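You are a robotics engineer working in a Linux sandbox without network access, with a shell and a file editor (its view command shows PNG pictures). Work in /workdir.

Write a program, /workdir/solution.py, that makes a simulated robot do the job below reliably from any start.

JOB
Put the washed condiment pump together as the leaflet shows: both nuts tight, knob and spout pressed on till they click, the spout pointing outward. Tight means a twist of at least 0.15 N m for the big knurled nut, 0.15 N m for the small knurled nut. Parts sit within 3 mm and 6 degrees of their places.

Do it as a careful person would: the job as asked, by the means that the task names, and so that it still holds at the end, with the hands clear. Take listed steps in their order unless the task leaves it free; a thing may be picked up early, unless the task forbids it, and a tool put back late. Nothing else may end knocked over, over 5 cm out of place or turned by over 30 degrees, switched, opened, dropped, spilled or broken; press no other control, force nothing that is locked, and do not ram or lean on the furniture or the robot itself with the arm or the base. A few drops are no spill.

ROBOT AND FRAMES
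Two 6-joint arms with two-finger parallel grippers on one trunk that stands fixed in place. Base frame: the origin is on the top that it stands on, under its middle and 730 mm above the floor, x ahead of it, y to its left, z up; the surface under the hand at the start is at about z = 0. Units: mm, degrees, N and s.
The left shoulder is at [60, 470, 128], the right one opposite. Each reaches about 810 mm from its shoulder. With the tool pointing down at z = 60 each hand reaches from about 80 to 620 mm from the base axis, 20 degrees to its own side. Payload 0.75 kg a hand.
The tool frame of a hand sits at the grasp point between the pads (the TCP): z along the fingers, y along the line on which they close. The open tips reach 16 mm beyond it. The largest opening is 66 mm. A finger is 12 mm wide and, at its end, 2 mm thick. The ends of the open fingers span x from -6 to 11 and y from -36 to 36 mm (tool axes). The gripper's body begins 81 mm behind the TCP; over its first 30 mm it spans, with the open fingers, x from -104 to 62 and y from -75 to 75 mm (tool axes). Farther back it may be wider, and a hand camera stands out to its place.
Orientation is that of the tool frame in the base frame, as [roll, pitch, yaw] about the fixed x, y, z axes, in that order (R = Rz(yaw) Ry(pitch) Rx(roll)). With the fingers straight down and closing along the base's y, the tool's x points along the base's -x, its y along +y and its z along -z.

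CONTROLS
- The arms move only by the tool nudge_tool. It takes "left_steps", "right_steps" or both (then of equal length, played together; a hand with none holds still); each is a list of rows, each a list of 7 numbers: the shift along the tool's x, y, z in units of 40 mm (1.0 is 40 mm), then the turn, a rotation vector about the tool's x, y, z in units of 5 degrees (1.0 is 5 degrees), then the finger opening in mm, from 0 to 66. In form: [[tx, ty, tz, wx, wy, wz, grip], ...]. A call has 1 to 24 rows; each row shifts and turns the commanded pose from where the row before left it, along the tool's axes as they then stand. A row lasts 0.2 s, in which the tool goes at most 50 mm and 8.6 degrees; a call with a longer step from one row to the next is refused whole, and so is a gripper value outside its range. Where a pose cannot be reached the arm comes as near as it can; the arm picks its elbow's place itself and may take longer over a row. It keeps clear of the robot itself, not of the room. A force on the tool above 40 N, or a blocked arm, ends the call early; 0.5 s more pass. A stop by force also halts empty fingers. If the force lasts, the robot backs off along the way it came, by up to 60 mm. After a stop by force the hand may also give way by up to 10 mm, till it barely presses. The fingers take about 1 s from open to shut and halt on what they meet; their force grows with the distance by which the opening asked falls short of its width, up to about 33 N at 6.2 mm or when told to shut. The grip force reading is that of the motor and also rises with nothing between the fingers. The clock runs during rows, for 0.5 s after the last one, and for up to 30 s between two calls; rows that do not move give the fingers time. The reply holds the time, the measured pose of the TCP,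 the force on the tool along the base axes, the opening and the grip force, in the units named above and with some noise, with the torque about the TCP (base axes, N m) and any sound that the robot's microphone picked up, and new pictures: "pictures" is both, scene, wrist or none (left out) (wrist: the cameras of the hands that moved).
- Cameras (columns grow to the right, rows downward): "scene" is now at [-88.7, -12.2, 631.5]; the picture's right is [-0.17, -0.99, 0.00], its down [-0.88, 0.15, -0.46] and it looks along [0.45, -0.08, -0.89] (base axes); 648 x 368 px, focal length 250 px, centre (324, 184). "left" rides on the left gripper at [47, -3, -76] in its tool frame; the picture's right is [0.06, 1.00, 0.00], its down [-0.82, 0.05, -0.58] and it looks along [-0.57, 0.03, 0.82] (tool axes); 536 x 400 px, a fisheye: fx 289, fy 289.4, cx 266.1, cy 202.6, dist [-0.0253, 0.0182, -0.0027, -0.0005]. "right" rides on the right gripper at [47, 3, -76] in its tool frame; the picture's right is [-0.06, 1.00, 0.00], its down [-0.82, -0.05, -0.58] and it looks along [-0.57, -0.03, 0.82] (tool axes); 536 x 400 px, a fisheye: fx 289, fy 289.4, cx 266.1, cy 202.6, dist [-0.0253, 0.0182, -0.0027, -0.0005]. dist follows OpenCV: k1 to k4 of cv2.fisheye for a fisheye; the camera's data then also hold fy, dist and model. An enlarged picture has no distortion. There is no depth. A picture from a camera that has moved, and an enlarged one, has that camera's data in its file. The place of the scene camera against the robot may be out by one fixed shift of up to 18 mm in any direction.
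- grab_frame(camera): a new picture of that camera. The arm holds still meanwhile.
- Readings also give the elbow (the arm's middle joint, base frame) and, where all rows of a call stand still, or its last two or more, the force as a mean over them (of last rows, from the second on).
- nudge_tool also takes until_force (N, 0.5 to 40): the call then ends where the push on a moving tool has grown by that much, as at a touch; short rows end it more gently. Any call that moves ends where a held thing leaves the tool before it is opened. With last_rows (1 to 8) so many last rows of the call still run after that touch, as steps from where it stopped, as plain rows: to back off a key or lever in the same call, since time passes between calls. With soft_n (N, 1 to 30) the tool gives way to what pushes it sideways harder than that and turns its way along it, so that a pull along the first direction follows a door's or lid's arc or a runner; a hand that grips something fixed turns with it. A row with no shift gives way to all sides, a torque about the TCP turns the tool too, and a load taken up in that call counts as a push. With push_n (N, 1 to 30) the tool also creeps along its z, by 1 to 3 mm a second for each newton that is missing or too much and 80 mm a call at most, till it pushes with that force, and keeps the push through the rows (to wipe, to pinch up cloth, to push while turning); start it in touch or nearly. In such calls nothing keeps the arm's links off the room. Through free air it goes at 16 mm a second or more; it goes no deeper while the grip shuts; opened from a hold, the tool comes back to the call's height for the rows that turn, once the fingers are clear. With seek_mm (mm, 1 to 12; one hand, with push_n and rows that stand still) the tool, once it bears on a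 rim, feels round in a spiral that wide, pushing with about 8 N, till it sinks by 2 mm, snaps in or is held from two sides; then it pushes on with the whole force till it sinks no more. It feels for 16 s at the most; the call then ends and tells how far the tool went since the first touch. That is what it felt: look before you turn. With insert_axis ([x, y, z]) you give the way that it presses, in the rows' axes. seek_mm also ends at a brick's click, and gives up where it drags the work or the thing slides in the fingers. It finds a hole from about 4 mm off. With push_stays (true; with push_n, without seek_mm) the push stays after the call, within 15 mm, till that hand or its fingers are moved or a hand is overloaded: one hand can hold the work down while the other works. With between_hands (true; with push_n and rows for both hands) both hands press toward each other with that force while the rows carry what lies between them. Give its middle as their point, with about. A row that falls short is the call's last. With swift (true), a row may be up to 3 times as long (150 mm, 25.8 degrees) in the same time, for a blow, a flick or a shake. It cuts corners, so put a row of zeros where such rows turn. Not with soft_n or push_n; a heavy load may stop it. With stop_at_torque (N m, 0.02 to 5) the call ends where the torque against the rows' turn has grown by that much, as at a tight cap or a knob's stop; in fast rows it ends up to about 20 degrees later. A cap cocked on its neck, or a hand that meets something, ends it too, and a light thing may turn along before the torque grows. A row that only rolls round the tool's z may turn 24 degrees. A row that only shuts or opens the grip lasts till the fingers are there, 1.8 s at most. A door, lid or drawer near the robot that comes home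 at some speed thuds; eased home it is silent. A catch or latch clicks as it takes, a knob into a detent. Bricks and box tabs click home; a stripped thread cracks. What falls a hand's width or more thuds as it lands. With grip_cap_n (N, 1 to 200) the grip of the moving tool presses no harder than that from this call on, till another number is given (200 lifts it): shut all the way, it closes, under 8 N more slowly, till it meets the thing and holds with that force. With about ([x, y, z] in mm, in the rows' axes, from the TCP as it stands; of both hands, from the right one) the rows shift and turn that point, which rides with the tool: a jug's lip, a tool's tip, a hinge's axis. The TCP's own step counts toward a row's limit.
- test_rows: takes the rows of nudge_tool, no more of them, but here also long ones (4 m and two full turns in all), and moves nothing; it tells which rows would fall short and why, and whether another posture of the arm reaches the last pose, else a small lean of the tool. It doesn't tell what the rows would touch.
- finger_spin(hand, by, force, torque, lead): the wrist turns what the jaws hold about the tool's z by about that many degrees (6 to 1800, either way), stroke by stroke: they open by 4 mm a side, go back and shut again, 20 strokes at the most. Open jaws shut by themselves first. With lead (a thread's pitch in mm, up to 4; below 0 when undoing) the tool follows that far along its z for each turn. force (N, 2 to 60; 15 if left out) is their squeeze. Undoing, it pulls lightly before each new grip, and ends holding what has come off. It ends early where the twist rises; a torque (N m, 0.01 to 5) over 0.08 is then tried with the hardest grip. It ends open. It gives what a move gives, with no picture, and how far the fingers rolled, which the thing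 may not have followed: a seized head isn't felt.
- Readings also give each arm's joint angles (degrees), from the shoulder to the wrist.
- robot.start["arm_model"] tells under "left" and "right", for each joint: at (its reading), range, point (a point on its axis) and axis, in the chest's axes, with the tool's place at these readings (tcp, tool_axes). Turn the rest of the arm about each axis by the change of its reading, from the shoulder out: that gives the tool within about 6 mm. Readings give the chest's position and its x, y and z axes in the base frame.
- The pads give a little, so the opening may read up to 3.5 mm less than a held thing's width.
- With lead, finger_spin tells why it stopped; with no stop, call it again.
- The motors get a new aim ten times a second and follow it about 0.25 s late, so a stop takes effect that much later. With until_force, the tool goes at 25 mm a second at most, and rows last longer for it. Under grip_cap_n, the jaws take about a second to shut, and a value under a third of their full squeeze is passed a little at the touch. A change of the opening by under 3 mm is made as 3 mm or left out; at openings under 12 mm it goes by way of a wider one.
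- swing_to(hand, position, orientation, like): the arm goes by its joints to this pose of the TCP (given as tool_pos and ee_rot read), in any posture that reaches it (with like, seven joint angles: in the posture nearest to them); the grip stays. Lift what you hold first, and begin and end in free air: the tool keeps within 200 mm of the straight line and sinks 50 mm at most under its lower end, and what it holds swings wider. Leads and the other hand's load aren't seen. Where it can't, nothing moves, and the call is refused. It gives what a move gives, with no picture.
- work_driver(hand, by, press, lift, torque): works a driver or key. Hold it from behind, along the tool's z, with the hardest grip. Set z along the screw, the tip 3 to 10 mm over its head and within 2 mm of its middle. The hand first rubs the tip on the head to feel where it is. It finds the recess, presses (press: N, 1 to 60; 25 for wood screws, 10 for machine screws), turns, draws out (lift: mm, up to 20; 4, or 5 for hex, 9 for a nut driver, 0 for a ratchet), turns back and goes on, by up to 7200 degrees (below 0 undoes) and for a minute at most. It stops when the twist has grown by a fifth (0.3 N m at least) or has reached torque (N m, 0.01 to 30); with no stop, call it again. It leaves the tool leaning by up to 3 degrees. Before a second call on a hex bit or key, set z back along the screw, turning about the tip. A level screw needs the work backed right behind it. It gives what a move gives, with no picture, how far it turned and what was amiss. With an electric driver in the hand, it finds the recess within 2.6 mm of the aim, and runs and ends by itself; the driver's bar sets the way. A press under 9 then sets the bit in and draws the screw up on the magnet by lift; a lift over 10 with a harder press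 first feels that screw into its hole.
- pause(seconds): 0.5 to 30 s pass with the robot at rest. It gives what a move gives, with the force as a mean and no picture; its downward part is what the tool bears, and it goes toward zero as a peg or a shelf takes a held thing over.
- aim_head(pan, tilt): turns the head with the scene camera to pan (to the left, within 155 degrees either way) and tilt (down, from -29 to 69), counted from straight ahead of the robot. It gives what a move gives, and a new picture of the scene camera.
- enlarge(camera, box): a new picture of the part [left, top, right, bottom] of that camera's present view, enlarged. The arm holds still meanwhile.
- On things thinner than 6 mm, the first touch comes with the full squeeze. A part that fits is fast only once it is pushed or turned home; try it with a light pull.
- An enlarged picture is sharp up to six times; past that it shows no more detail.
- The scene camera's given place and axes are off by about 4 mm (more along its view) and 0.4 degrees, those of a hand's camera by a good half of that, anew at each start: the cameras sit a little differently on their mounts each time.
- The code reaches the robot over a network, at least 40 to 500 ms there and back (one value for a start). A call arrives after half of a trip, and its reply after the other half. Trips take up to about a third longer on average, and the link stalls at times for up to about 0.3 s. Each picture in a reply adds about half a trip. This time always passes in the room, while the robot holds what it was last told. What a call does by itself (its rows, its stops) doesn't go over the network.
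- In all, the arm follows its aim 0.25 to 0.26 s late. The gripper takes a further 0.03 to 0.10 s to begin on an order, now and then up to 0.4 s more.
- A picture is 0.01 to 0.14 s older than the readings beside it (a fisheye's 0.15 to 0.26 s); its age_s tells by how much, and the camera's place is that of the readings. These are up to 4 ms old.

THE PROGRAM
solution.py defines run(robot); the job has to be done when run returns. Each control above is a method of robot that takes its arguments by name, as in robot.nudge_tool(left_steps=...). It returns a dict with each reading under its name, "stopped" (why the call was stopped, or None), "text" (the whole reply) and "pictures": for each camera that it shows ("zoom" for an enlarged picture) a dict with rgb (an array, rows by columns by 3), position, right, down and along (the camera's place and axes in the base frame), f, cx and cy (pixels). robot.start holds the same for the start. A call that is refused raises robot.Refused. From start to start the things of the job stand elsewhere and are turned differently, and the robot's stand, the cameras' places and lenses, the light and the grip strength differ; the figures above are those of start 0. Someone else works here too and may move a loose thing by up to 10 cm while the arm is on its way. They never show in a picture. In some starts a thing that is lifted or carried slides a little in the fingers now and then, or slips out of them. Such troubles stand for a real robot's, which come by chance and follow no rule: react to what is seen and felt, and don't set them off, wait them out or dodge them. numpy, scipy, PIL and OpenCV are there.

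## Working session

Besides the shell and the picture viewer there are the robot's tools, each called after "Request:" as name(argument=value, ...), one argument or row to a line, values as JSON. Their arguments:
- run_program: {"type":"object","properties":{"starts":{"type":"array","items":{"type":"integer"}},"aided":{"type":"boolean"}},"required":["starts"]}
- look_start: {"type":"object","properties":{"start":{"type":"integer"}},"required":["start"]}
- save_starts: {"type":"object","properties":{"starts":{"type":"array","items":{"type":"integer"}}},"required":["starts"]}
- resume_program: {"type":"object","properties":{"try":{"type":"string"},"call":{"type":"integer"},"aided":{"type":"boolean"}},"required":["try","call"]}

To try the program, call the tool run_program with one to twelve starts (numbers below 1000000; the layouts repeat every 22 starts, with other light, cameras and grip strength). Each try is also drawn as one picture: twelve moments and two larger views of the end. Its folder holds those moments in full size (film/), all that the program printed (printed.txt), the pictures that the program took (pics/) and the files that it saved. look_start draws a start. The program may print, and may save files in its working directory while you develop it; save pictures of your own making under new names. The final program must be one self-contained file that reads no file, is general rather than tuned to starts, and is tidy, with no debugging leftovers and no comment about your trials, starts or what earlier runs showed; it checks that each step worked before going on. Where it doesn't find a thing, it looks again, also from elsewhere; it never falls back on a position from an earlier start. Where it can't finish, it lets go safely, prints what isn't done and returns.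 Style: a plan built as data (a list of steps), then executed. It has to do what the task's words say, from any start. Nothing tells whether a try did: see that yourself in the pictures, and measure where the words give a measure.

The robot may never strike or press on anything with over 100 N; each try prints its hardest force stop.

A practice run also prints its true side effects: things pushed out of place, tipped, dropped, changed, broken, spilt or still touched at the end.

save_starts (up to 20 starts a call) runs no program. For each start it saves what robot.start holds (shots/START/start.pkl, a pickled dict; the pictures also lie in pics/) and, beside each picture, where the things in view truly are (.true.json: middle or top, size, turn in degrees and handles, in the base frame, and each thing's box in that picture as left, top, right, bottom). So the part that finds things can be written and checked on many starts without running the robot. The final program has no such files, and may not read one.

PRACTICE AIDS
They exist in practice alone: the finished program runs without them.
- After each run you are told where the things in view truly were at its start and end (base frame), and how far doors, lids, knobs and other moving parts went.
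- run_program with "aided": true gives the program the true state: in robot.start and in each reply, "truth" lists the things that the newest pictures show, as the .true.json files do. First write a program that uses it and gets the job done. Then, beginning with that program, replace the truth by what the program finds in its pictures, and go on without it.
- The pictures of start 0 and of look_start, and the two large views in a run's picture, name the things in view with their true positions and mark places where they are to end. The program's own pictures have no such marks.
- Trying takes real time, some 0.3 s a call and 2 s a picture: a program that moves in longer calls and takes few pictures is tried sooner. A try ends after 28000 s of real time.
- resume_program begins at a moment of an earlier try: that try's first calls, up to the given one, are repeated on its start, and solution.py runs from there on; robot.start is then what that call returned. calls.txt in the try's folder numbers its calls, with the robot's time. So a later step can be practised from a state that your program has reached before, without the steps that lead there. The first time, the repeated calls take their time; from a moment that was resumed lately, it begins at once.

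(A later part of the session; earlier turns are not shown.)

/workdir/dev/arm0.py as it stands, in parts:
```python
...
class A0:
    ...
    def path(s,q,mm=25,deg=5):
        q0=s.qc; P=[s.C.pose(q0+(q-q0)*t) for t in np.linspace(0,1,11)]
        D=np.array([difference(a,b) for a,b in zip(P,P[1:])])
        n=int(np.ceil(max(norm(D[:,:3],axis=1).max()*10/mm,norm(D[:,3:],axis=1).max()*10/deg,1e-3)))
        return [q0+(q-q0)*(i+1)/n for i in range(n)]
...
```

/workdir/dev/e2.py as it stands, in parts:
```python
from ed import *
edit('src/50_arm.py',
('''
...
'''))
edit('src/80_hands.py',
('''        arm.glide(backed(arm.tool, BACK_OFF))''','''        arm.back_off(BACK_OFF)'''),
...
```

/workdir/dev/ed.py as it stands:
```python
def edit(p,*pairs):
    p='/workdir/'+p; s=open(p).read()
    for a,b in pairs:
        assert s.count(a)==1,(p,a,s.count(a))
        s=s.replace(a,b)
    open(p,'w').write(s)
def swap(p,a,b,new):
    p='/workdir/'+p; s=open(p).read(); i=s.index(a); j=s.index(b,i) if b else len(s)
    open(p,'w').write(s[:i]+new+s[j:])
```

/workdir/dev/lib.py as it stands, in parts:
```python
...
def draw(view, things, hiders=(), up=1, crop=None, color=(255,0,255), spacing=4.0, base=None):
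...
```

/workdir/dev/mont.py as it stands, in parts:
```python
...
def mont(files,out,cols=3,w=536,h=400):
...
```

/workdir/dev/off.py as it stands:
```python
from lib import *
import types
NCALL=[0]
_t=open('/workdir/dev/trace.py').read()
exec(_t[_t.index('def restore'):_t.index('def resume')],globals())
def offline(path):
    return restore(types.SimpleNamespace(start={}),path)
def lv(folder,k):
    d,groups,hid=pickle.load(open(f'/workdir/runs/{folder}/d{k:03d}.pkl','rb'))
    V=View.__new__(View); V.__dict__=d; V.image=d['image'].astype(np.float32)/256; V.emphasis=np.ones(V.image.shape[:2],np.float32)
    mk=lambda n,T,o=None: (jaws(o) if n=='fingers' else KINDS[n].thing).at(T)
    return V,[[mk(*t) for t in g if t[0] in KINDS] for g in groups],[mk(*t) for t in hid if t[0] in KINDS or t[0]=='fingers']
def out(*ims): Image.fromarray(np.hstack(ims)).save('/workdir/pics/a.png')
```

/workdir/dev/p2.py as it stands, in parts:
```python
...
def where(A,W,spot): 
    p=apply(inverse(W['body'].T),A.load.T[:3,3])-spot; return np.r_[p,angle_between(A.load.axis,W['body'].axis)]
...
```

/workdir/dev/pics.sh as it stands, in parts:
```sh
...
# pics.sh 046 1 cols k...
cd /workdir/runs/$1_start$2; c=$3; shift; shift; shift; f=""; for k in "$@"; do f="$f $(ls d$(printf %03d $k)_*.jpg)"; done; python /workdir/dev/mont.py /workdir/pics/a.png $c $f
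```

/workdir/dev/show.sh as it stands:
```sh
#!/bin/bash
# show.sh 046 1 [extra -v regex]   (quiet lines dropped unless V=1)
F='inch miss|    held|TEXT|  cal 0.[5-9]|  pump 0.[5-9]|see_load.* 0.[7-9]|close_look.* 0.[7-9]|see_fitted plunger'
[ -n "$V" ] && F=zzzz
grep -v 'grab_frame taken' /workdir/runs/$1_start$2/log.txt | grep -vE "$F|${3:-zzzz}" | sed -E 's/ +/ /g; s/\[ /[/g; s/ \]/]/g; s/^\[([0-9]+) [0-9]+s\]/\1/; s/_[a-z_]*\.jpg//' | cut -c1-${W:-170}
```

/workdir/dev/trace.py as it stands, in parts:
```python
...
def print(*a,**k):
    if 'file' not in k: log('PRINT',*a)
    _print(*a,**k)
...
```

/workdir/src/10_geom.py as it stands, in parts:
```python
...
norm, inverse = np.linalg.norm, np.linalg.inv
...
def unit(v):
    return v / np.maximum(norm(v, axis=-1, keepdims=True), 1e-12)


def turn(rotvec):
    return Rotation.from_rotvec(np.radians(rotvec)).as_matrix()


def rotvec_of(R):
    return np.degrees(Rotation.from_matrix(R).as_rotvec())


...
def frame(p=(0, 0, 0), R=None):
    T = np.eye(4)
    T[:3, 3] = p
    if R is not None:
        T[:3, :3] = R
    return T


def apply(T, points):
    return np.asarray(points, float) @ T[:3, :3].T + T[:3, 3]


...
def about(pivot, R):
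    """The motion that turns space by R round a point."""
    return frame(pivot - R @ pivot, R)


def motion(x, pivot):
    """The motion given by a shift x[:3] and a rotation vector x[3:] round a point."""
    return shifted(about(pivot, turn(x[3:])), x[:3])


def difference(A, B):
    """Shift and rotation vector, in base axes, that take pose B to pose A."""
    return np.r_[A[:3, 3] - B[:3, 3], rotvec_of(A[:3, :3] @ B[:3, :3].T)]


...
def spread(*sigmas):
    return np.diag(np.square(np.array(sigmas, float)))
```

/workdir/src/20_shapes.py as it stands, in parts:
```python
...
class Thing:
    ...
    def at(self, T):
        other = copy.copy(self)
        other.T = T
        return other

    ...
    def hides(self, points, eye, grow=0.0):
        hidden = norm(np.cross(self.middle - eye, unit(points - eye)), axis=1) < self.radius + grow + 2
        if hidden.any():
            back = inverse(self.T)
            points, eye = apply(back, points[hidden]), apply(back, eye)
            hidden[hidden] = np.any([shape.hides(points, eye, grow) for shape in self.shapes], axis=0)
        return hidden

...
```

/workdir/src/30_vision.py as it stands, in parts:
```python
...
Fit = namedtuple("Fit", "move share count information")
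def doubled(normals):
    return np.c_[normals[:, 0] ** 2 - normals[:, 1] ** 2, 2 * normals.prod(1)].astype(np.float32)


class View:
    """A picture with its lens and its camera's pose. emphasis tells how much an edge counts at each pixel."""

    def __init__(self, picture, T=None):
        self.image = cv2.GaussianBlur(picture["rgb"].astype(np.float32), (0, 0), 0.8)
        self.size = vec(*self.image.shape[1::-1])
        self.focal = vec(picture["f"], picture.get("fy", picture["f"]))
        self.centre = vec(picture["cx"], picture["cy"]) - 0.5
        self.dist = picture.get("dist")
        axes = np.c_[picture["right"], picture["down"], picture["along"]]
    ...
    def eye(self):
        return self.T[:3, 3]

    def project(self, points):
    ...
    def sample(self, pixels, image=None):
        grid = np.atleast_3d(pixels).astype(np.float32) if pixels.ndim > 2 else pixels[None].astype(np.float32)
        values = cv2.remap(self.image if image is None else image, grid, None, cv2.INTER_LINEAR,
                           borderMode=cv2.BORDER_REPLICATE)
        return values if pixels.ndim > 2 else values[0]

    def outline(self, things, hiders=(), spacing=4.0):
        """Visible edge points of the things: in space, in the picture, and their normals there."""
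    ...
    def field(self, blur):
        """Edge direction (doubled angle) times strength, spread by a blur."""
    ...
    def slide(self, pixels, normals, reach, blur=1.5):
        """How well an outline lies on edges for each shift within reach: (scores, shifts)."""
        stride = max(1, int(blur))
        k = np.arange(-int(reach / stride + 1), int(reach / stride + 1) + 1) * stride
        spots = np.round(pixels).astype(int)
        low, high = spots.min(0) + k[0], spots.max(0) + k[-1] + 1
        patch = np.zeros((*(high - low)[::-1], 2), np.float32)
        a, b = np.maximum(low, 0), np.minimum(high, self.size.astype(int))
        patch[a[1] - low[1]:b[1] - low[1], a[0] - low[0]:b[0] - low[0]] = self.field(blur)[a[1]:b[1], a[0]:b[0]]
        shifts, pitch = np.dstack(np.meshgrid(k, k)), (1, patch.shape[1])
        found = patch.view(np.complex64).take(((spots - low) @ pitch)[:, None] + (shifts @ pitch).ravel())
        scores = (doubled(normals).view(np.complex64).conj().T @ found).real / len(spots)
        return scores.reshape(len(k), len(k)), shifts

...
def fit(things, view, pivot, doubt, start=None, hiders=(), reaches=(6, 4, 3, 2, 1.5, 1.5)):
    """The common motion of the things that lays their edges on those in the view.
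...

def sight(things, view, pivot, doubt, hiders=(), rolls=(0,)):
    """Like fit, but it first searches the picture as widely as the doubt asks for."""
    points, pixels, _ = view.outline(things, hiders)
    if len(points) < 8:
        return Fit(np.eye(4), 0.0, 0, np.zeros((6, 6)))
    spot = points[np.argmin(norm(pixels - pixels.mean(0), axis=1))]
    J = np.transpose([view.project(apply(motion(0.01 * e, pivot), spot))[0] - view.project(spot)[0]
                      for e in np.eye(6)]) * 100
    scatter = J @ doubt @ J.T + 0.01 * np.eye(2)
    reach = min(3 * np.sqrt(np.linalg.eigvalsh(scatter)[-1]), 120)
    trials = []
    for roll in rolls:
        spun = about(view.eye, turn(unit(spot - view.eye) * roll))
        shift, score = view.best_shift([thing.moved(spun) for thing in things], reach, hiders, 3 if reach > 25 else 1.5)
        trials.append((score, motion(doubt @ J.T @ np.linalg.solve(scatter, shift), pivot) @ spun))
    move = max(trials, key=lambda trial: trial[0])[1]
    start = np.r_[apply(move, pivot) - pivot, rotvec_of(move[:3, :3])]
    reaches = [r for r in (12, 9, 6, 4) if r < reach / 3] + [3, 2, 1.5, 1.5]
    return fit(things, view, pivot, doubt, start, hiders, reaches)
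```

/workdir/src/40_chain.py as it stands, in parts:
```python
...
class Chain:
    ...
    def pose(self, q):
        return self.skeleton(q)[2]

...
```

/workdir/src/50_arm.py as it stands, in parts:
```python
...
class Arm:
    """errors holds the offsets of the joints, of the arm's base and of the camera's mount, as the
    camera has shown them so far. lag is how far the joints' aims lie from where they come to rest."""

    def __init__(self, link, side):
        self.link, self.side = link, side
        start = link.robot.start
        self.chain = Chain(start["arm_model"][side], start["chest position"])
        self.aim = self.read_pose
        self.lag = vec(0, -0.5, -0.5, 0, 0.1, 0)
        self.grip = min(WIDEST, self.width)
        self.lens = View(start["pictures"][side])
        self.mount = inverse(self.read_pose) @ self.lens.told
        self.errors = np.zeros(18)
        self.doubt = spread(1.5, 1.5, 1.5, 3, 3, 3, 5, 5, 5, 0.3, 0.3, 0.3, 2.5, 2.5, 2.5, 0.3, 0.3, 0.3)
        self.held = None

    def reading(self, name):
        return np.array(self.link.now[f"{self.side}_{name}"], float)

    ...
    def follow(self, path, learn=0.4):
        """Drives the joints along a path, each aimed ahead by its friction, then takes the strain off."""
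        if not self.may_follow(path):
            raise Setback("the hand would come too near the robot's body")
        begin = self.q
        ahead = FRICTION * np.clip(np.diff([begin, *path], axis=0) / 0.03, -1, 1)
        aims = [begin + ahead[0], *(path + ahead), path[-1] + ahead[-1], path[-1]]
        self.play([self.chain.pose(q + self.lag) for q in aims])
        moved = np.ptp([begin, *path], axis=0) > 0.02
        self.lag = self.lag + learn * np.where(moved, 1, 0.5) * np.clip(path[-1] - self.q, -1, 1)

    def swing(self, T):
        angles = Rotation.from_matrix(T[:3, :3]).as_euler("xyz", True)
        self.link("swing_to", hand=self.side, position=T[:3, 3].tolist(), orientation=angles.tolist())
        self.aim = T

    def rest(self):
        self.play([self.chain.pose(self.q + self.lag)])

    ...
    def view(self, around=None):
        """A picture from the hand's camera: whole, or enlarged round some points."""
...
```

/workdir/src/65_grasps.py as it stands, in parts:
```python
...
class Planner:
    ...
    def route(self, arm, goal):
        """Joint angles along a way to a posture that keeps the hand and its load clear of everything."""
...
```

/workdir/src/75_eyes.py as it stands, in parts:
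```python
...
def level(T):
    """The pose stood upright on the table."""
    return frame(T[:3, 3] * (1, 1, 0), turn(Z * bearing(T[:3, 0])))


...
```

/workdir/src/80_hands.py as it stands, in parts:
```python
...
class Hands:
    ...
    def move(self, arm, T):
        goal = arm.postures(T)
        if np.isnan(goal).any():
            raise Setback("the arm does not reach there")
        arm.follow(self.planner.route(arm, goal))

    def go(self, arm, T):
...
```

```bash
cd /workdir; cat > /tmp/e1.py <<'EOF'
import sys; sys.path.insert(0,'/workdir/dev')
from ed import *
edit('src/20_shapes.py',("""            points, eye = apply(back, points[hidden]), apply(back, eye)
""","""            points, eye = apply(back, points[hidden]), apply(back, eye if eye.ndim == 1 else eye[hidden])
"""))
edit('src/50_arm.py',
("""    camera has shown them so far. lag is how far the joints' aims lie from where they come to rest.\"\"\"""",
"""    camera has shown them so far. lag is how far the joints' aims lie from where they come to rest.
    adrift: a move was cut short, so that the aim is known only roughly till the next swing.\"\"\""""),
("""        self.aim = self.read_pose
        self.lag =""","""        self.aim, self.adrift = self.read_pose, True
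        self.lag ="""),
("""                self.aim = self.read_pose
                if not options""","""                self.aim, self.adrift = self.chain.pose(self.q + self.lag), True
                if not options"""),
("""        moved = np.ptp([begin, *path], axis=0) > 0.02
        self.lag = self.lag + learn * np.where(moved, 1, 0.5) * np.clip(path[-1] - self.q, -1, 1)

    def swing(self, T):
        angles = Rotation.from_matrix(T[:3, :3]).as_euler("xyz", True)
        self.link("swing_to", hand=self.side, position=T[:3, 3].tolist(), orientation=angles.tolist())
        self.aim = T
""","""        if not self.adrift:
            moved = np.ptp([begin, *path], axis=0) > 0.02
            self.lag = self.lag + learn * np.where(moved, 1, 0.5) * np.clip(path[-1] - self.q, -1, 1)

    def swing(self, T, **posture):
        angles = Rotation.from_matrix(T[:3, :3]).as_euler("xyz", True)
        self.link("swing_to", hand=self.side, position=T[:3, 3].tolist(), orientation=angles.tolist(), **posture)
        self.aim, self.adrift = T, False

    def anchor(self):
        \"\"\"Makes the aim known again by a swing on the spot, where the robot allows one.\"\"\"
        if self.adrift:
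            with contextlib.suppress(Setback):
                self.swing(self.chain.pose(self.q + self.lag), like=self.reading("joint angles").tolist())
"""))
edit('src/80_hands.py',("""        arm.follow(self.planner.route(arm, goal))
""","""        arm.anchor()
        arm.follow(self.planner.route(arm, goal))
        arm.anchor()
"""))
EOF
python /tmp/e1.py; cat dev/ed.py; cat dev/pics.sh; dev/show.sh 048 5 | sed -n '/STEP 6/,/STEP 10/p' | head -120
```

```text
def edit(p,*pairs):
    p='/workdir/'+p; s=open(p).read()
    for a,b in pairs:
        assert s.count(a)==1,(p,a,s.count(a))
        s=s.replace(a,b)
    open(p,'w').write(s)
def swap(p,a,b,new):
    p='/workdir/'+p; s=open(p).read(); i=s.index(a); j=s.index(b,i) if b else len(s)
    open(p,'w').write(s[:i]+new+s[j:])
#!/bin/bash
# pics.sh 046 1 cols k...
cd /workdir/runs/$1_start$2; c=$3; shift; shift; shift; f=""; for k in "$@"; do f="$f $(ls d$(printf %03d $k)_*.jpg)"; done; python /workdir/dev/mont.py /workdir/pics/a.png $c $f
208 STEP 6 tighten the small nut robot 344 s cpu 92 MB 437
209 go right [48. 10. 94. 2. 77. 77.] miss [0.42 0.08 -0.99 -0.27 -0. 0.07] lag [0.02 -0.96 -0.44 0.02 0.07 -0.03]
212 glide miss [0.92 0.68 0.09 -0.11 0.14 0.25] F [3.5 3.8 1.3]
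214 roll -217 False j6 -139.4 [0.02 0.04 0.] [1.1 2. -0.5]
219 grip 0 31.9 32.7
219 MISFIT small nut [-0. -0. 6. -0. -0. 0.] body [359.25 -181.32] 161.1
220 roll 280 False j6 139.9 [0.12 0. 0.02] [1. 1.7 1.]
222 grip 43 43.0 0.0
223 roll -280 False j6 -139.5 [0.06 0.05 -0.01] [0.8 0.4 -0.4]
225 grip 0 31.6 32.7
225 MISFIT small nut [0. -0. 4.44 -0. -0. 0.] body [358.74 -180.68] 162.4
226 roll 280 False j6 139.3 [0.1 0.03 0.03] [0.1 -0.3 -0.2]
228 grip 43 43.4 0.1
229 roll -279 False j6 -139.5 [0.07 0.06 0.] [0.9 0.5 -0.1]
232 grip 0 31.0 33.0
232 MISFIT small nut [-0. -0. 2.89 0. 0. 0.] body [358.02 -181.91] 161.8
233 roll 280 False j6 140.0 [0.07 0.05 0.05] [1.1 0.8 0.2]
235 grip 43 43.0 0.0
236 roll -280 False j6 -140.0 [-0.11 0.05 0.02] [1.2 2.4 -0.5]
238 grip 0 31.8 33.4
238 MISFIT small nut [-0. -0. 1.34 -0. -0. 0.] body [357.24 -182.24] 162.4
240 STOPPED nudge_tool stopped in row 21 (right hand): the torque grew by the amount asked; the commanded pose is now the measured one
240 roll 280 True j6 120.6 [-0.05 -0.19 -0.21] [-0.5 0.3 -0.4]
241 bear 20 [-0. 0.01 -0.09 0.03 0.02 0.19] [1.6 2.7 13.]
242 roll 2 False j6 120.4 [-0.2 0. 0.05] [2.3 4.5 13.6]
243 roll 2 False j6 121.1 [-0.14 0.01 0.26] [3.3 3.6 15.1]
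244 roll 2 False j6 122.7 [-0.02 -0.07 0.35] [0.9 -0.1 11.7]
246 grip 43 43.0 0.1
247 glide miss [-0.58 -0.97 5.71 0.62 -0.5 1.51] F [-2.5 -3.1 -2.1]
248 see_fitted small nut 0.69 [0.05 0.02 0.27 -0.26 -0.18 -0.] d176
248 MISFIT small nut [-0.04 -0.03 0.27 0.19 0.25 -0.] body [356.64 -184.19] 162.2
248 STEP 7 put the big nut on the barrel robot 409 s cpu 95 MB 437
248 PLAN big nut direct right cost 4.4 open 63 tilt 20.0 [3. -17. 151. 3. 54. 1.] [47. 8. 104. -16. 57. -123.] [210. -456. 15.] [388. -194. 100.]
255 go right [2. -23. 142. 3. 68. -2.] miss [11.06 -0.37 1.81 1. -0.91 0.86] lag [0.44 -0.9 0.04 -0.28 0.29 0.87]
259 glide miss [7. -0.04 1.02 0.43 -0.2 1.43] F [0.7 -1. -2.6]
263 glide miss [5.34 0.04 0.95 0.43 -0.28 1.39] F [3.6 1.6 -1.4]
270 grip 0 45.4 32.4
272 glide miss [1.05 -0.42 0.68 0.1 -0.29 0.41] F [-2.6 0.5 -1.]
277 go right [52. -2. 98. -17. 72. -122.] miss [-9.05 -3.57 2.37 0.41 0.14 -0.22] lag [0.71 -1.2 0.59 -0.57 0.43 2.39]
279 OFFSET [-36.45 -1.94 39.35] lean 1.8
280 glide miss [-6.02 0.3 1.61 0.39 -0.26 0.24] F [-1.4 -0.8 -3.1]
281 glide miss [-3.74 -0.73 0.75 0.09 0.08 -0.11] F [-0.3 -1. -3.3]
282 OFFSET [-3.74 -1.29 9.37] lean 0.4
283 glide miss [-0.63 -0.35 0.49 0.08 -0.13 -0.09] F [1.4 1.6 -1.6]
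286 OFFSET [-0.44 -0.21 -6.1] lean 0.3
287 glide miss [-0.05 1.23 1.11 0.22 -0.12 0.24] F [2.8 3.1 -0.4]
288 see_load big nut 0.61 [-0.07 0.1 0.06 0.32 0.2 0.] d190
288 see_load big nut 0.56 [-0.22 0.19 0.22 0.51 -0.95 -0.11] d191
288 see_load big nut 0.60 [-1.32 0.14 -0.09 0.64 6.79 0.09] d192
288 see_load big nut 0.56 [1.46 0.4 0.01 1.23 -9.47 -0.47] d193
288 see_load big nut 0.58 [-0.14 0.11 3.03 0.29 0.3 0.] d195
288 see_load big nut 0.53 [-0.43 0.25 3.25 0.65 -0.25 -0.13] d196
288 see_load big nut 0.61 [-1.97 0.32 3.18 1.2 9.14 0.16] d197
288 see_load big nut 0.44 [0.48 0.3 2.81 0.66 -3.34 -0.29] d198
288 see_load big nut 0.62 [-0.89 0.61 3.03 2.33 9.77 0.67] d199
288 see_load big nut 0.53 [2.26 -0.74 5.13 -1.7 -2.26 -0.22] d202
288 see_load big nut 0.22 [0.24 0.38 4.13 0.32 -0.31 0.06] d203
288 see_load big nut 0.60 [-4.14 0.38 5.82 1.52 19.92 0.4] d204
288 OFFSET [0.19 1.26 10.] lean 0.5
289 glide miss [-0.38 0.36 0.15 0.1 -0. 0.04] F [-0.9 -1.7 -3.6]
291 see_load big nut 0.60 [0.11 -0. 0.04 0.13 -0.35 -0.] d206
291 see_load big nut 0.61 [-0.3 0.15 0.23 0.54 -0.45 -0.11] d207
291 see_load big nut 0.58 [0.06 0.02 3.05 0.12 -0.27 -0.] d211
291 see_load big nut 0.60 [-0.41 0.2 3.26 0.61 -0.14 -0.13] d212
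291 see_load big nut 0.54 [-1. 0.12 2.87 0.62 5.65 0.1] d213
291 see_load big nut 0.37 [0.22 0.21 1.82 0.34 -0.55 -0.08] d214
291 see_load big nut 0.65 [-0.69 0.67 3. 2.38 9.24 0.67] d215
291 see_load big nut 0.60 [0.23 0.09 6.95 0.45 -0.79 -0.01] d216
291 see_load big nut 0.62 [-0.49 0.43 7.13 1.6 0.23 -0.33] d217
291 see_load big nut 0.60 [-1.45 0.22 6.71 1.04 7.39 0.17] d218
291 see_load big nut 0.35 [0.35 0.3 3.73 0.4 0.19 0.01] d219
291 see_load big nut 0.60 [-3.49 0.34 6. 1.6 17.68 0.4] d220
291 OFFSET [-0.97 -0.14 -4.48] lean 0.7
292 glide miss [-1.06 -0.94 1.19 0.09 -0. -0.17] F [-0.1 -1. -2.]
293 grip 55 55.2 0.0
295 see_fitted big nut 0.92 [-0.02 -0.04 0.62 0.19 -0.01 -0.] d222
295 MISFIT big nut [0.01 0.05 0.62 -0.19 -0.04 0.] body [356.1 -183.9] 162.1
295 STEP 8 tighten the big nut robot 469 s cpu 105 MB 437
296 go right [39. 15. 85. 1. 81. -111.] miss [-0.38 -0.64 0.76 -0.87 0.16 0.04] lag [0.13 -0.32 -0.04 -0.32 0.27 1.78]
299 glide miss [-1.35 0.35 0.07 -0.35 0.21 0.19] F [-2.7 -1.9 -0.6]
301 roll -28 False j6 -139.7 [-0.02 0.09 0.02] [-0.6 -1.5 -1.5]
303 grip 0 45.2 32.8
303 MISFIT big nut [0. -0. 6. -0. -0. 0.] body [355.64 -184.35] 162.7
304 roll 280 False j6 139.7 [0.14 -0.22 0.04] [-0.7 -2.7 -0.4]
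306 grip 57 56.9 0.0
307 roll -280 False j6 -140.0 [-0.08 -0.01 0.] [0.2 -0.3 0.]
310 grip 0 46.6 32.7
310 MISFIT big nut [0. -0. 4.45 -0. -0. 0.] body [355.57 -185.09] 161.2
311 roll 280 False j6 139.5 [0.03 0.23 0.04] [-2. -3.1 0.6]
313 grip 57 57.4 0.0
314 roll -280 False j6 -139.3 [0.05 0.06 -0.03] [-1.6 -2.2 -0.9]
318 grip 0 46.4 32.6
318 MISFIT big nut [0. 0. 2.89 -0. 0. -0.] body [354.86 -186.98] 162.5
319 roll 280 False j6 140.2 [0.17 0.29 0.04] [0.1 -1.7 -0.2]
321 grip 57 57.4 0.0
322 roll -280 False j6 -140.0 [-0.12 0.04 0.06] [0.2 -0.5 -0.8]
325 grip 0 45.1 32.7
325 MISFIT big nut [0. -0. 1.34 0. 0. 0.] body [354.88 -187.81] 161.0
327 STOPPED nudge_tool stopped in row 23 (right hand): the torque grew by the amount asked; the commanded pose is now the measured one
327 roll 280 True j6 131.9 [-0.18 -0.23 -0.32] [0.5 0. 2.4]
328 bear 20 [0.3 -0.09 -0.19 0.02 -0.1 0.41] [5.5 5.6 18.]
329 roll 2 False j6 131.5 [0.01 0.1 0.26] [4.8 4.3 18.2]
330 roll 2 False j6 132.7 [0.02 0.06 0.4] [3.9 3.6 18.7]
332 grip 57 57.1 0.0
333 glide miss [-1.05 -0.58 1.51 0.12 -0.12 0.81] F [0.1 -0.4 -0.3]
334 see_fitted big nut 0.69 [-0.14 0.14 0.33 -0.39 -0.43 0.] d229
334 MISFIT big nut [0.18 -0.08 0.33 0.21 0.54 0.] body [355.48 -187.37] 159.1
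334 STEP 9 put the outlet ball into the riser robot 535 s cpu 108 MB 437
334 PLAN outlet ball direct right cost 2.8 open 30 tilt 0.0 [78. 41. 67. 2. 72. 137.] [47. 9. 94. 2. 78. 82.] [160. 51. 7.] [322. -174. 129.]
335 go right [79. 36. 66. 1. 78. 138.] miss [-8.63 -9.83 0.14 -0.33 -0.81 0.53] lag [-0.39 0.06 -0.32 0.1 0.4 1.71]
338 glide miss [-5.14 -11.72 -2.11 -0.86 -0.49 0.43] F [0.7 1.6 0.4]
341 glide miss [-3.9 -12.35 -5.59 -1.34 0.11 0.27] F [-1. -5.4 -1.]
346 grip 0 0.0 23.2
347 grip 30 29.8 0.0
347 PRINT put the outlet ball into the riser: the fingers did not close on the outlet ball
348 grip 30.0 29.9 0.0
349 WITHDRAWN right None
350 go right [43. 12. 77. 1. 93. 132.] miss [7.18 0.73 -1.75 -0.03 1.28 -0.05] lag [-0.41 1.54 -2.32 0.37 1.2 1.99]
351 FIND ['outlet ball'] 0.5 0s -> d232
353 go right [82. 17. 75. -0. 84. 22.] miss [-4.75 -6.02 -2.97 -0.48 -0.11 0.] lag [-0.65 1.94 -2.72 0.46 1.43 1.75]
```

```bash
cd /workdir; V=1 dev/show.sh 048 1 'see_load|inch|held|TEXT' | sed -n '/STEP 7/,$p' | head -70
```

```text
218 STEP 7 put the big nut on the barrel robot 365 s cpu 83 MB 425
218 PLAN big nut direct right cost 2.7 open 63 tilt -20.0 [-7. -11. 147. -3. 59. 130.] [61. -1. 115. -2. 48. 9.] [214. -496. 16.] [253. -125. 99.]
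223 go right [-7. -17. 138. -2. 72. 129.] miss [5.9 0.67 0.92 0.64 -0.93 0.53] lag [0.09 -0.62 0.05 -0.21 0.1 0.75]
224 cal 0.91 179 [0.65 0.99 0.26 -0.07 -0.05 -0.08] 
225 close_look big nut 0.82 [-0.8 -1.09 -0.94 -0.31 0.16 0.02] d118
227 glide miss [2.81 1.81 -0.04 0.58 0.06 0.36] F [-0.1 0.6 -1.2]
228 cal 0.77 220 [-0.11 0.43 0.01 -0.15 -0.06 0.08] 
229 close_look big nut 0.79 [0.2 -0.1 0.25 0.08 -0.17 -0.01] d119
231 glide miss [2.65 0.81 -0.55 0.13 -0.05 0.38] F [3.1 -1.4 -3.7]
238 grip 0 45.3 32.6
240 glide miss [1.51 -0.11 1.07 0.02 -0.52 0.07] F [-2.1 0.2 0.]
245 go right [61. -2. 98. -3. 65. 9.] miss [-0.62 -6.52 -0.62 -0.53 0.03 -0.38] lag [-0.02 -0.63 0.11 -0.56 0.04 1.19]
246 cal 0.79 544 [-0.58 -0.21 0.23 -0.06 -0.03 -0.02] 
247 pump 0.77 316 [0.77 0.18 -0.13 -0.2 0.36 0.] d135
247 see_fitted plunger 0.63 [0.11 -0.09 0. -0.11 -0.04 0.] d136
247 OFFSET [14.97 16.12 34.39] lean 3.0
248 glide miss [-0.06 -3.33 1.27 -0.21 -0.23 -0.04] F [-0.3 0.3 -0.7]
249 glide miss [-0.84 -1.32 -0.87 -0.28 0.07 -0.01] F [-0.2 0.9 -2.]
250 pump 0.73 346 [0.74 0.57 -0.25 -0.11 -0.28 -0.25] d138
250 see_fitted plunger 0.61 [-0.01 0.02 -0. -0.09 -0.03 0.] d139
250 OFFSET [-0.06 -1.45 7.94] lean 0.6
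251 glide miss [0.72 -1.22 -0.47 -0.19 -0.06 -0.08] F [0.9 1.2 -1.4]
254 pump 0.61 367 [-0.19 0.06 -0.46 -0.27 -0.19 0.3] d141
254 see_fitted plunger 0.55 [0.02 -0.03 -0.02 0.58 0.22 -0.] d142
254 OFFSET [0.05 -0.27 -7.07] lean 0.3
255 glide miss [-0.15 -0.68 -1.43 0. -0.24 0.02] F [0.2 1.2 -1.4]
256 pump 0.41 347 [0.22 2.34 0.51 0.03 -0.14 -0.06] d144
256 OFFSET [-0.53 -2.42 6.32] lean 0.6
257 glide miss [0.15 0.02 0. 0.02 0.02 -0.04] F [-0.1 -1.5 -3.7]
259 pump 0.48 323 [-0.16 1.49 0.26 -0.14 -0.14 -0.19] d146
259 OFFSET [0.38 -0.64 -0.66] lean 0.3
259 see_touching big nut 0.79 [-0.04 -0.02 -0.05 -0.07 0.05 0.] d148
260 glide miss [0.61 0.37 0.75 0.1 -0.2 -0.08] F [0. 0.5 -1.5]
261 pump 0.41 371 [0.36 0.28 -0.26 -0.11 0.09 0.2] d149
261 OFFSET [-0.47 -0.52 10.06] lean 5.2
262 glide miss [-0.64 -0.34 -1.69 -0.2 0.31 -0.16] F [0.6 -0.1 -2.9]
265 pump 0.39 314 [0.4 2.15 0.72 -0.01 0.22 -0.06] d151
265 OFFSET [0.03 -1.92 -1.33] lean 0.7
265 see_touching big nut 0.60 [-0.5 -0.42 -0.04 -0.95 0.37 0.01] d153
266 glide miss [-0.51 -1.91 -1.78 -0.35 0.23 -0.02] F [-1.6 -3.6 -3.]
267 pump 0.40 338 [0.65 0.21 -0.36 -0.07 0.24 0.06] d154
267 OFFSET [0.35 -0.91 7.16] lean 0.5
268 glide miss [0.28 -0.81 0. -0.36 -0.05 -0.05] F [-0.1 -0.1 3.]
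272 pump 0.34 322 [1.38 2.03 0.77 0.06 0.05 -0.2] d156
272 pump 0.40 329 [0.69 1.99 -0.29 -0.07 0.24 -0.51] d157
272 OFFSET [0.11 -1.47 -0.1] lean 0.3
272 see_touching big nut 0.83 [0.01 0.01 -0.02 -0.01 -0.01 0.] d159
273 glide miss [0.12 0.86 1.24 0.39 -0.05 0.08] F [0.6 1. -1.6]
274 pump 0.40 377 [0.62 -0.03 -0.64 0.08 0.35 0.04] d160
274 OFFSET [-0.81 0.21 10.48] lean 5.2
275 glide miss [0.61 0.42 -0.75 0.2 0.25 0.1] F [-0.1 -0.2 -3.]
278 pump 0.31 320 [1.63 2.04 0.66 0.01 -0.07 -0.21] d162
278 pump 0.34 327 [0.89 1.1 -0.52 -0.19 -0.01 -0.46] d163
278 SETBACK in look_in the pump is not where it was
278 PRINT put the big nut on the barrel: the pump is not where it was
280 glide miss [0.08 -0.24 1.03 0.27 -0.33 -0.3] F [1.7 1.5 0.1]
280 WITHDRAWN right big nut
281 go right [57. -13. 111. 0. 78. -2.] miss [1.07 -0.24 2.88 0.14 -0.55 0.04] lag [0.16 -0.18 -0.29 -0.36 -0.08 1.3]
282 cal 0.69 681 [0.06 0.77 0.33 0.04 0.05 -0.08] 
282 CRASH Traceback (most recent call last):
 File "solution.py", line 2430, in carry_out
 try: _carry(self,step)
 ~~~~~~^^^^^^^^^^^
 File "solution.py", line 2292, in carry_out
 return step.action(self, step.part)
 ~~~~~~~~~~~^^^^^^^^^^^^^^^^^
 File "solution.py", line 2129, in put_in
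 hands.hunt(["body"])
 ~~~~~~~~~~^^^^^^^^^^
 File "solution.py", line 1910, in hunt
```

```bash
cd /workdir; dev/pics.sh 048 1 3 138 141 144 146 149 156; cat dev/mont.py; ls runs/048_start1/*.pkl | tr '\n' ' '
```

```text
import sys
from PIL import Image
def mont(files,out,cols=3,w=536,h=400):
    rows=(len(files)+cols-1)//cols
    W=Image.new('RGB',(cols*w,rows*h))
    from PIL import ImageDraw
    for k,f in enumerate(files):
        im=Image.open(f).convert('RGB') if isinstance(f,str) else Image.fromarray(f)
        s=min(w/im.width,h/im.height)
        im=im.resize((int(im.width*s),int(im.height*s)),Image.LANCZOS)
        if isinstance(f,str): ImageDraw.Draw(im).text((3,3),f.split('/')[-1],fill=(255,0,255))
        W.paste(im,((k%cols)*w,(k//cols)*h))
    W.save(out)
if __name__=='__main__':
    mont(sys.argv[3:],sys.argv[1],int(sys.argv[2]),340,340)
runs/048_start1/d012.pkl runs/048_start1/d015.pkl runs/048_start1/d016.pkl runs/048_start1/d017.pkl runs/048_start1/d024.pkl runs/048_start1/d025.pkl runs/048_start1/d037.pkl runs/048_start1/d042.pkl runs/048_start1/d051.pkl runs/048_start1/d055.pkl runs/048_start1/d058.pkl runs/048_start1/d062.pkl runs/048_start1/d067.pkl runs/048_start1/d068.pkl runs/048_start1/d071.pkl runs/048_start1/d072.pkl runs/048_start1/d073.pkl runs/048_start1/d080.pkl runs/048_start1/d097.pkl runs/048_start1/d102.pkl runs/048_start1/d117.pkl runs/048_start1/d121.pkl runs/048_start1/d123.pkl runs/048_start1/d124.pkl runs/048_start1/d128.pkl runs/048_start1/d129.pkl runs/048_start1/d133.pkl runs/048_start1/d134.pkl runs/048_start1/d142.pkl runs/048_start1/d144.pkl runs/048_start1/d146.pkl runs/048_start1/d149.pkl runs/048_start1/d151.pkl runs/048_start1/d154.pkl runs/048_start1/d156.pkl runs/048_start1/d157.pkl runs/048_start1/d160.pkl runs/048_start1/d162.pkl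 runs/048_start1/d163.pkl runs/048_start1/state_0.pkl runs/048_start1/state_1.pkl runs/048_start1/state_2.pkl runs/048_start1/state_3.pkl runs/048_start1/state_4.pkl runs/048_start1/state_5.pkl runs/048_start1/state_6.pkl runs/048_start1/state_7.pkl runs/048_start1/state_r280.pkl 
```

View /workdir/pics/a.png

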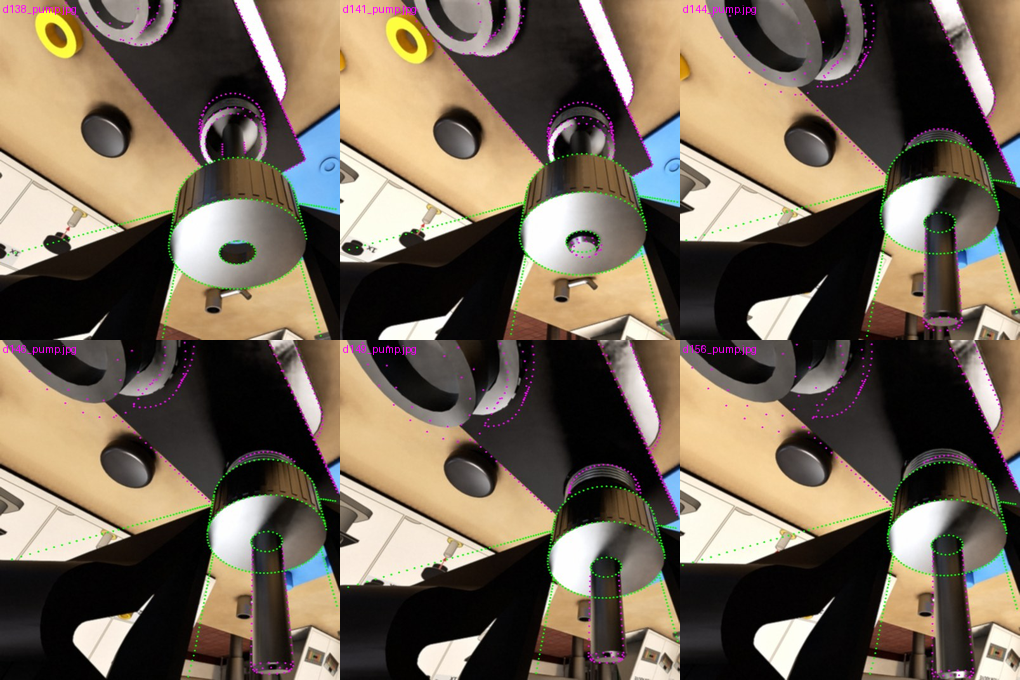

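```bash
cd /workdir; cat > /tmp/e2.py <<'EOF'
import sys; sys.path.insert(0,'/workdir/dev')
from ed import *
swap('src/30_vision.py','def sight(',None,'''def sight(things, view, pivot, doubt, hiders=(), rolls=(0,)):
    """Like fit, but it first searches the picture as widely as the doubt asks for."""
    points, pixels, normals = view.outline(things, hiders)
    if len(points) < 8:
        return Fit(np.eye(4), 0.0, 0, np.zeros((6, 6)))

    def drift(points, motions):
        """How points move in the picture with each of some small motions."""
        moved = [view.project(apply(motion(0.01 * x, pivot), points)) for x in motions]
        return 100 * (np.stack(moved, 1) - view.project(points)[:, None])

    spot = points[np.argmin(norm(pixels - pixels.mean(0), axis=1))]
    J = drift(spot, np.eye(6))[0].T
    scatter = J @ doubt @ J.T + 0.01 * np.eye(2)
    likeliest = np.linalg.solve(scatter, J @ doubt)
    reach = min(3 * np.sqrt(np.linalg.eigvalsh(scatter)[-1]), 120)
    blur = 3 if reach > 25 else 1.5
    shifts = lattice(reach, int(blur)).reshape(-1, 2)
    odds = 0.002 * (shifts * np.linalg.solve(scatter, shifts.T).T).sum(1)
    trials = []
    for roll in rolls:
        spun = about(view.eye, turn(unit(spot - view.eye) * roll))
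        if roll:
            points, pixels, normals = view.outline([thing.moved(spun) for thing in things], hiders)
        some = slice(None, None, len(points) // 300 + 1)
        found = view.sample(pixels[some, None] + shifts @ drift(points[some], likeliest), view.field(blur))
        scores = np.einsum("isk,ik->s", found, doubled(normals[some])) / len(found) - odds
        trials.append((scores.max(), motion(shifts[scores.argmax()] @ likeliest, pivot) @ spun))
    move = max(trials, key=lambda trial: trial[0])[1]
    start = np.r_[apply(move, pivot) - pivot, rotvec_of(move[:3, :3])]
    reaches = [r for r in (12, 9, 6, 4) if r < reach / 3] + [3, 2, 1.5, 1.5]
    return fit(things, view, pivot, doubt, start, hiders, reaches)
''')
edit('src/30_vision.py',('''class View:
''','''def lattice(reach, stride):
    """A square grid of shifts in a picture."""
    k = np.arange(-int(reach / stride + 1), int(reach / stride + 1) + 1) * stride
    return np.dstack(np.meshgrid(k, k))


class View:
'''),
('''        stride = max(1, int(blur))
        k = np.arange(-int(reach / stride + 1), int(reach / stride + 1) + 1) * stride
        spots = np.round(pixels).astype(int)
        low, high = spots.min(0) + k[0], spots.max(0) + k[-1] + 1
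''','''        spots, shifts = np.round(pixels).astype(int), lattice(reach, max(1, int(blur)))
        low, high = spots.min(0) + shifts.min(), spots.max(0) + shifts.max() + 1
'''),
('''        shifts, pitch = np.dstack(np.meshgrid(k, k)), (1, patch.shape[1])
''','''        pitch = (1, patch.shape[1])
'''),
('scores.reshape(len(k), len(k)), shifts','scores.reshape(shifts.shape[:2]), shifts'),
('''        if roll:
            points, pixels, normals = view.outline([thing.moved(spun) for thing in things], hiders)
''','''        if len(rolls) > 1:
            points, pixels, normals = view.outline([thing.moved(spun) for thing in things], hiders)
'''))
EOF
cp src/30_vision.py /tmp/30_old.py; python /tmp/e2.py; grep -n "best_shift\|\.slide(" src/*; cat dev/lib.py | head -30
cat > dev/t41.py <<'EOF'
from off import *
import time
src=open('/tmp/30_old.py').read(); exec(src[src.index('def sight('):].replace('def sight(','def old_sight('),globals())
rng=np.random.default_rng(0)
for k in (144,146,149,151,154,156,160,162):
    V,g,hid=lv('048_start1',k); things=g[0]; body=things[0]; piv=apply(body.T,100*Z)
    D=lambda s: spread(s,s,.5,.2,.2,.7*s)
    best=max((fit(things,V,piv,D(4),np.r_[dx,dy,0,0,0,0],hid) for dx in range(-6,3,2) for dy in range(-12,3,2)),key=lambda F:F.share)
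    true=[t.moved(best.move) for t in things]; p=apply(best.move,piv)
    res=[]
    for f in (old_sight,sight):
        rng=np.random.default_rng(0); o=[]; t=time.time()
        for n in range(8):
            e=motion(rng.normal(size=6)*(1,1,.5,.2,.2,.5),p)
            F=f([t.moved(e) for t in true],V,p,D(1),hid); o.append('%.2f/%.1f'%(F.share,norm(apply(F.move@e,p)-p)))
        res.append(' '.join(o)+' %.2fs'%((time.time()-t)/8))
    print(k,'%.2f'%best.share,(p-piv).round(1),'\n  old',res[0],'\n  new',res[1], '\n  wide from wrong', '%.2f'%sight(things,V,piv,D(4),hid).share)
EOF
cd dev; export OMP_NUM_THREADS=1 OPENBLAS_NUM_THREADS=1; python t41.py
```

```text
src/30_vision.py:142:    def best_shift(self, things, reach, hiders=(), blur=1.5):
src/30_vision.py:147:        scores, shifts = self.slide(pixels, normals, reach, blur)
src/70_search.py:143:                scores, shifts = view.slide(pixels, normals, reach * scale, max(1.5, round(2 * self.scale)))
src/70_search.py:153:            thing = self.slid(thing, self.view.best_shift([thing], self.px(2), hiders)[0])
src/75_eyes.py:88:            if thing.name in bench.doubted or (shown > 4 * thing.radius and view.best_shift([thing], 5, before)[1] < 0.3):
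import glob, pickle, json, sys, os, time
for _f in sorted(glob.glob('/workdir/src/[0-9]*.py')):
    exec(compile(open(_f).read(), _f, 'exec'), globals())
from PIL import Image
sys.path.insert(0,'/workdir/dev')
from mont import mont
np.set_printoptions(precision=2,suppress=True,linewidth=170)
def draw(view, things, hiders=(), up=1, crop=None, color=(255,0,255), spacing=4.0, base=None):
    im=np.clip(view.image,0,255).astype(np.uint8) if base is None else base
    _,px,_=view.outline(things,hiders,spacing)
    o=np.zeros(2)
    if crop is not None and len(px):
        lo=np.maximum(px.min(0)-crop,0).astype(int); hi=(px.max(0)+crop).astype(int)
        im=im[lo[1]:hi[1],lo[0]:hi[0]]; o=lo
    im=cv2.resize(im,None,fx=up,fy=up,interpolation=cv2.INTER_CUBIC)
    for p in px:
        q=((p-o+0.5)*up-0.5)*16
        cv2.circle(im,(int(q[0]),int(q[1])),14,color,-1,cv2.LINE_AA,4)
    return im
def survey_rec(s):
    d=glob.glob(f'/workdir/runs/00[78]_start{s}')[0]
    L=pickle.load(open(d+'/rec.pkl','rb'))
    truth={}
    for n,k,r in L:
        for o in r.get('truth',[]) or []: truth[(o['name'],tuple(o['centre']))]=o
    scene=[r for n,k,r in L if n=='aim_head'][0]['pictures']['scene']
    zooms=[r['pictures']['zoom'] for n,k,r in L if n=='enlarge']
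    return scene,zooms,list(truth.values())
def mosaic_of(scene,zooms):
    tiles=[]
144 0.62 [-0.6 -1.6 -0.7] 
  old 0.62/0.1 0.63/0.7 0.50/0.6 0.59/0.2 0.64/0.7 0.52/0.6 0.45/1.2 0.62/0.1 0.14s 
  new 0.61/0.1 0.63/0.7 0.62/0.2 0.60/0.2 0.64/0.6 0.61/0.1 0.55/0.2 0.62/0.1 0.12s 
  wide from wrong 0.62
146 0.51 [-0.2 -0.6  0.1] 
  old 0.49/0.1 0.45/0.7 0.52/0.1 0.47/0.3 0.44/0.7 0.51/0.0 0.47/0.5 0.50/0.1 0.13s 
  new 0.50/0.4 0.44/0.7 0.50/1.0 0.49/0.1 0.46/0.6 0.51/0.0 0.49/0.5 0.47/0.6 0.11s 
  wide from wrong 0.51
149 0.57 [-0.7 -3.3 -0.4] 
  old 0.57/0.1 0.38/0.9 0.43/0.4 0.45/0.8 0.58/0.3 0.51/0.7 0.45/0.8 0.51/0.5 0.13s 
  new 0.57/0.1 0.57/0.3 0.57/0.2 0.56/0.2 0.58/0.3 0.56/0.1 0.50/0.5 0.51/0.5 0.11s 
  wide from wrong 0.56
151 0.50 [-1.2 -5.4 -1. ] 
  old 0.51/0.1 0.31/1.4 0.41/1.9 0.39/0.7 0.49/0.5 0.32/2.0 0.32/2.3 0.46/0.4 0.13s 
  new 0.51/0.1 0.53/0.4 0.52/0.3 0.52/0.3 0.54/0.4 0.50/0.2 0.49/0.2 0.38/4.9 0.11s 
  wide from wrong 0.44
154 0.42 [ 0.7  1.5 -0.3] 
  old 0.41/0.4 0.38/1.7 0.38/0.8 0.43/0.5 0.40/0.5 0.43/0.4 0.40/1.1 0.41/0.4 0.14s 
  new 0.41/0.4 0.38/0.6 0.38/1.0 0.43/0.5 0.42/0.5 0.42/0.4 0.40/1.1 0.41/0.4 0.11s 
  wide from wrong 0.40
156 0.47 [-2.8 -5.5  0.2] 
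  old 0.47/0.2 0.40/4.2 0.33/0.9 0.35/1.7 0.26/3.1 0.47/0.1 0.34/3.0 0.25/4.1 0.14s 
  new 0.47/0.2 0.48/0.1 0.48/0.1 0.47/0.1 0.49/0.1 0.47/0.1 0.40/0.6 0.38/4.0 0.10s 
  wide from wrong 0.39
160 0.51 [-1.3 -5.5  0.1] 
  old 0.51/0.2 0.34/1.4 0.42/1.0 0.52/0.1 0.51/0.0 0.52/0.0 0.42/0.5 0.47/0.7 0.14s 
  new 0.51/0.2 0.50/0.1 0.50/0.0 0.52/0.1 0.51/0.0 0.52/0.1 0.51/0.2 0.47/0.7 0.11s 
  wide from wrong 0.52
162 0.45 [-2.9 -5.7  0.4] 
  old 0.41/0.5 0.39/4.0 0.32/0.5 0.32/1.6 0.24/3.7 0.45/0.1 0.30/3.1 0.24/4.6 0.13s 
  new 0.41/0.5 0.39/4.0 0.43/0.2 0.41/3.7 0.50/0.4 0.47/0.2 0.44/0.3 0.37/4.3 0.12s 
  wide from wrong 0.40
```

```bash
cd /workdir/dev; cat > t42.py <<'EOF'
from off import *
ims=[]
for k in (144,154,156,162):
    V,g,hid=lv('048_start1',k); things=g[0]; body=things[0]; piv=apply(body.T,100*Z)
    print(k,[(t.name,difference(inverse(body.T)@t.T,np.eye(4))) for t in things[3:]])
    D=lambda s: spread(s,s,.5,.2,.2,.7*s)
    back=level(body.T)@inverse(body.T); things=[t.moved(back) for t in things]
    things=[t.at(things[0].T@frame(85*Z)) if t.name=='cover plate' else t for t in things]
    fs=sorted((fit(things,V,piv,D(4),np.r_[dx,dy,0,0,0,0],hid) for dx in range(-6,3,2) for dy in range(-12,3,2)),key=lambda F:-F.share)
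    print([('%.2f'%F.share,difference(F.move@frame(piv),frame(piv))) for F in fs[:3]])
    ims.append(draw(V,[t.moved(fs[0].move) for t in things],hid))
mont(ims,'/workdir/pics/a.png',2,560,560)
EOF
python t42.py
```

```text
144 [('plunger', array([-32.9 ,   0.13,  76.18,  -0.23,   0.45,  -0.  ])), ('cover plate', array([ 0.59, -0.7 , 85.  , -0.  ,  0.  , -0.48])), ('small nut', array([37.,  0., 93.,  0., -0.,  0.]))]
[('0.63', array([-0.81, -1.58, -0.31, -0.18, -0.4 ,  0.14])), ('0.47', array([-1.63, -1.89, -0.21, -0.18, -0.36, -0.87])), ('0.45', array([-1.82, -2.07, -0.18, -0.23, -0.33, -1.01]))]
154 [('plunger', array([-32.9 ,   0.13,  76.18,  -0.23,   0.45,  -0.  ])), ('cover plate', array([ 0.64, -1.6 , 85.  , -0.  ,  0.  , -0.5 ])), ('small nut', array([37.,  0., 93.,  0.,  0., -0.]))]
[('0.49', array([-1.33, -3.35, -1.11, -0.18, -0.5 , -0.3 ])), ('0.41', array([-1.69, -6.08, -0.93,  0.  , -0.38, -0.33])), ('0.40', array([-1.39, -6.78, -0.05,  0.14, -0.44, -0.08]))]
156 [('plunger', array([-32.9 ,   0.13,  76.18,  -0.23,   0.45,  -0.  ])), ('cover plate', array([ 0.78, -1.57, 85.  , -0.  ,  0.  , -0.49])), ('small nut', array([37.,  0., 93., -0.,  0., -0.]))]
[('0.44', array([-2.03, -2.11, -0.92, -0.01, -0.2 , -0.9 ])), ('0.42', array([-1.85, -5.8 , -0.37, -0.19, -0.13, -0.28])), ('0.42', array([-2.63, -3.75, -0.63, -0.23, -0.45, -0.93]))]
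162 [('plunger', array([-32.9 ,   0.13,  76.18,  -0.23,   0.45,  -0.  ])), ('cover plate', array([ 1.17, -1.53, 85.  , -0.  , -0.  , -0.45])), ('small nut', array([37.,  0., 93., -0., -0., -0.]))]
[('0.47', array([-1.97, -6.07, -0.54, -0.21, -0.12, -0.17])), ('0.45', array([-2.16, -2.05, -1.09, -0.04, -0.29, -0.76])), ('0.42', array([-2.7 , -3.48, -0.79, -0.28, -0.51, -0.74]))]
```

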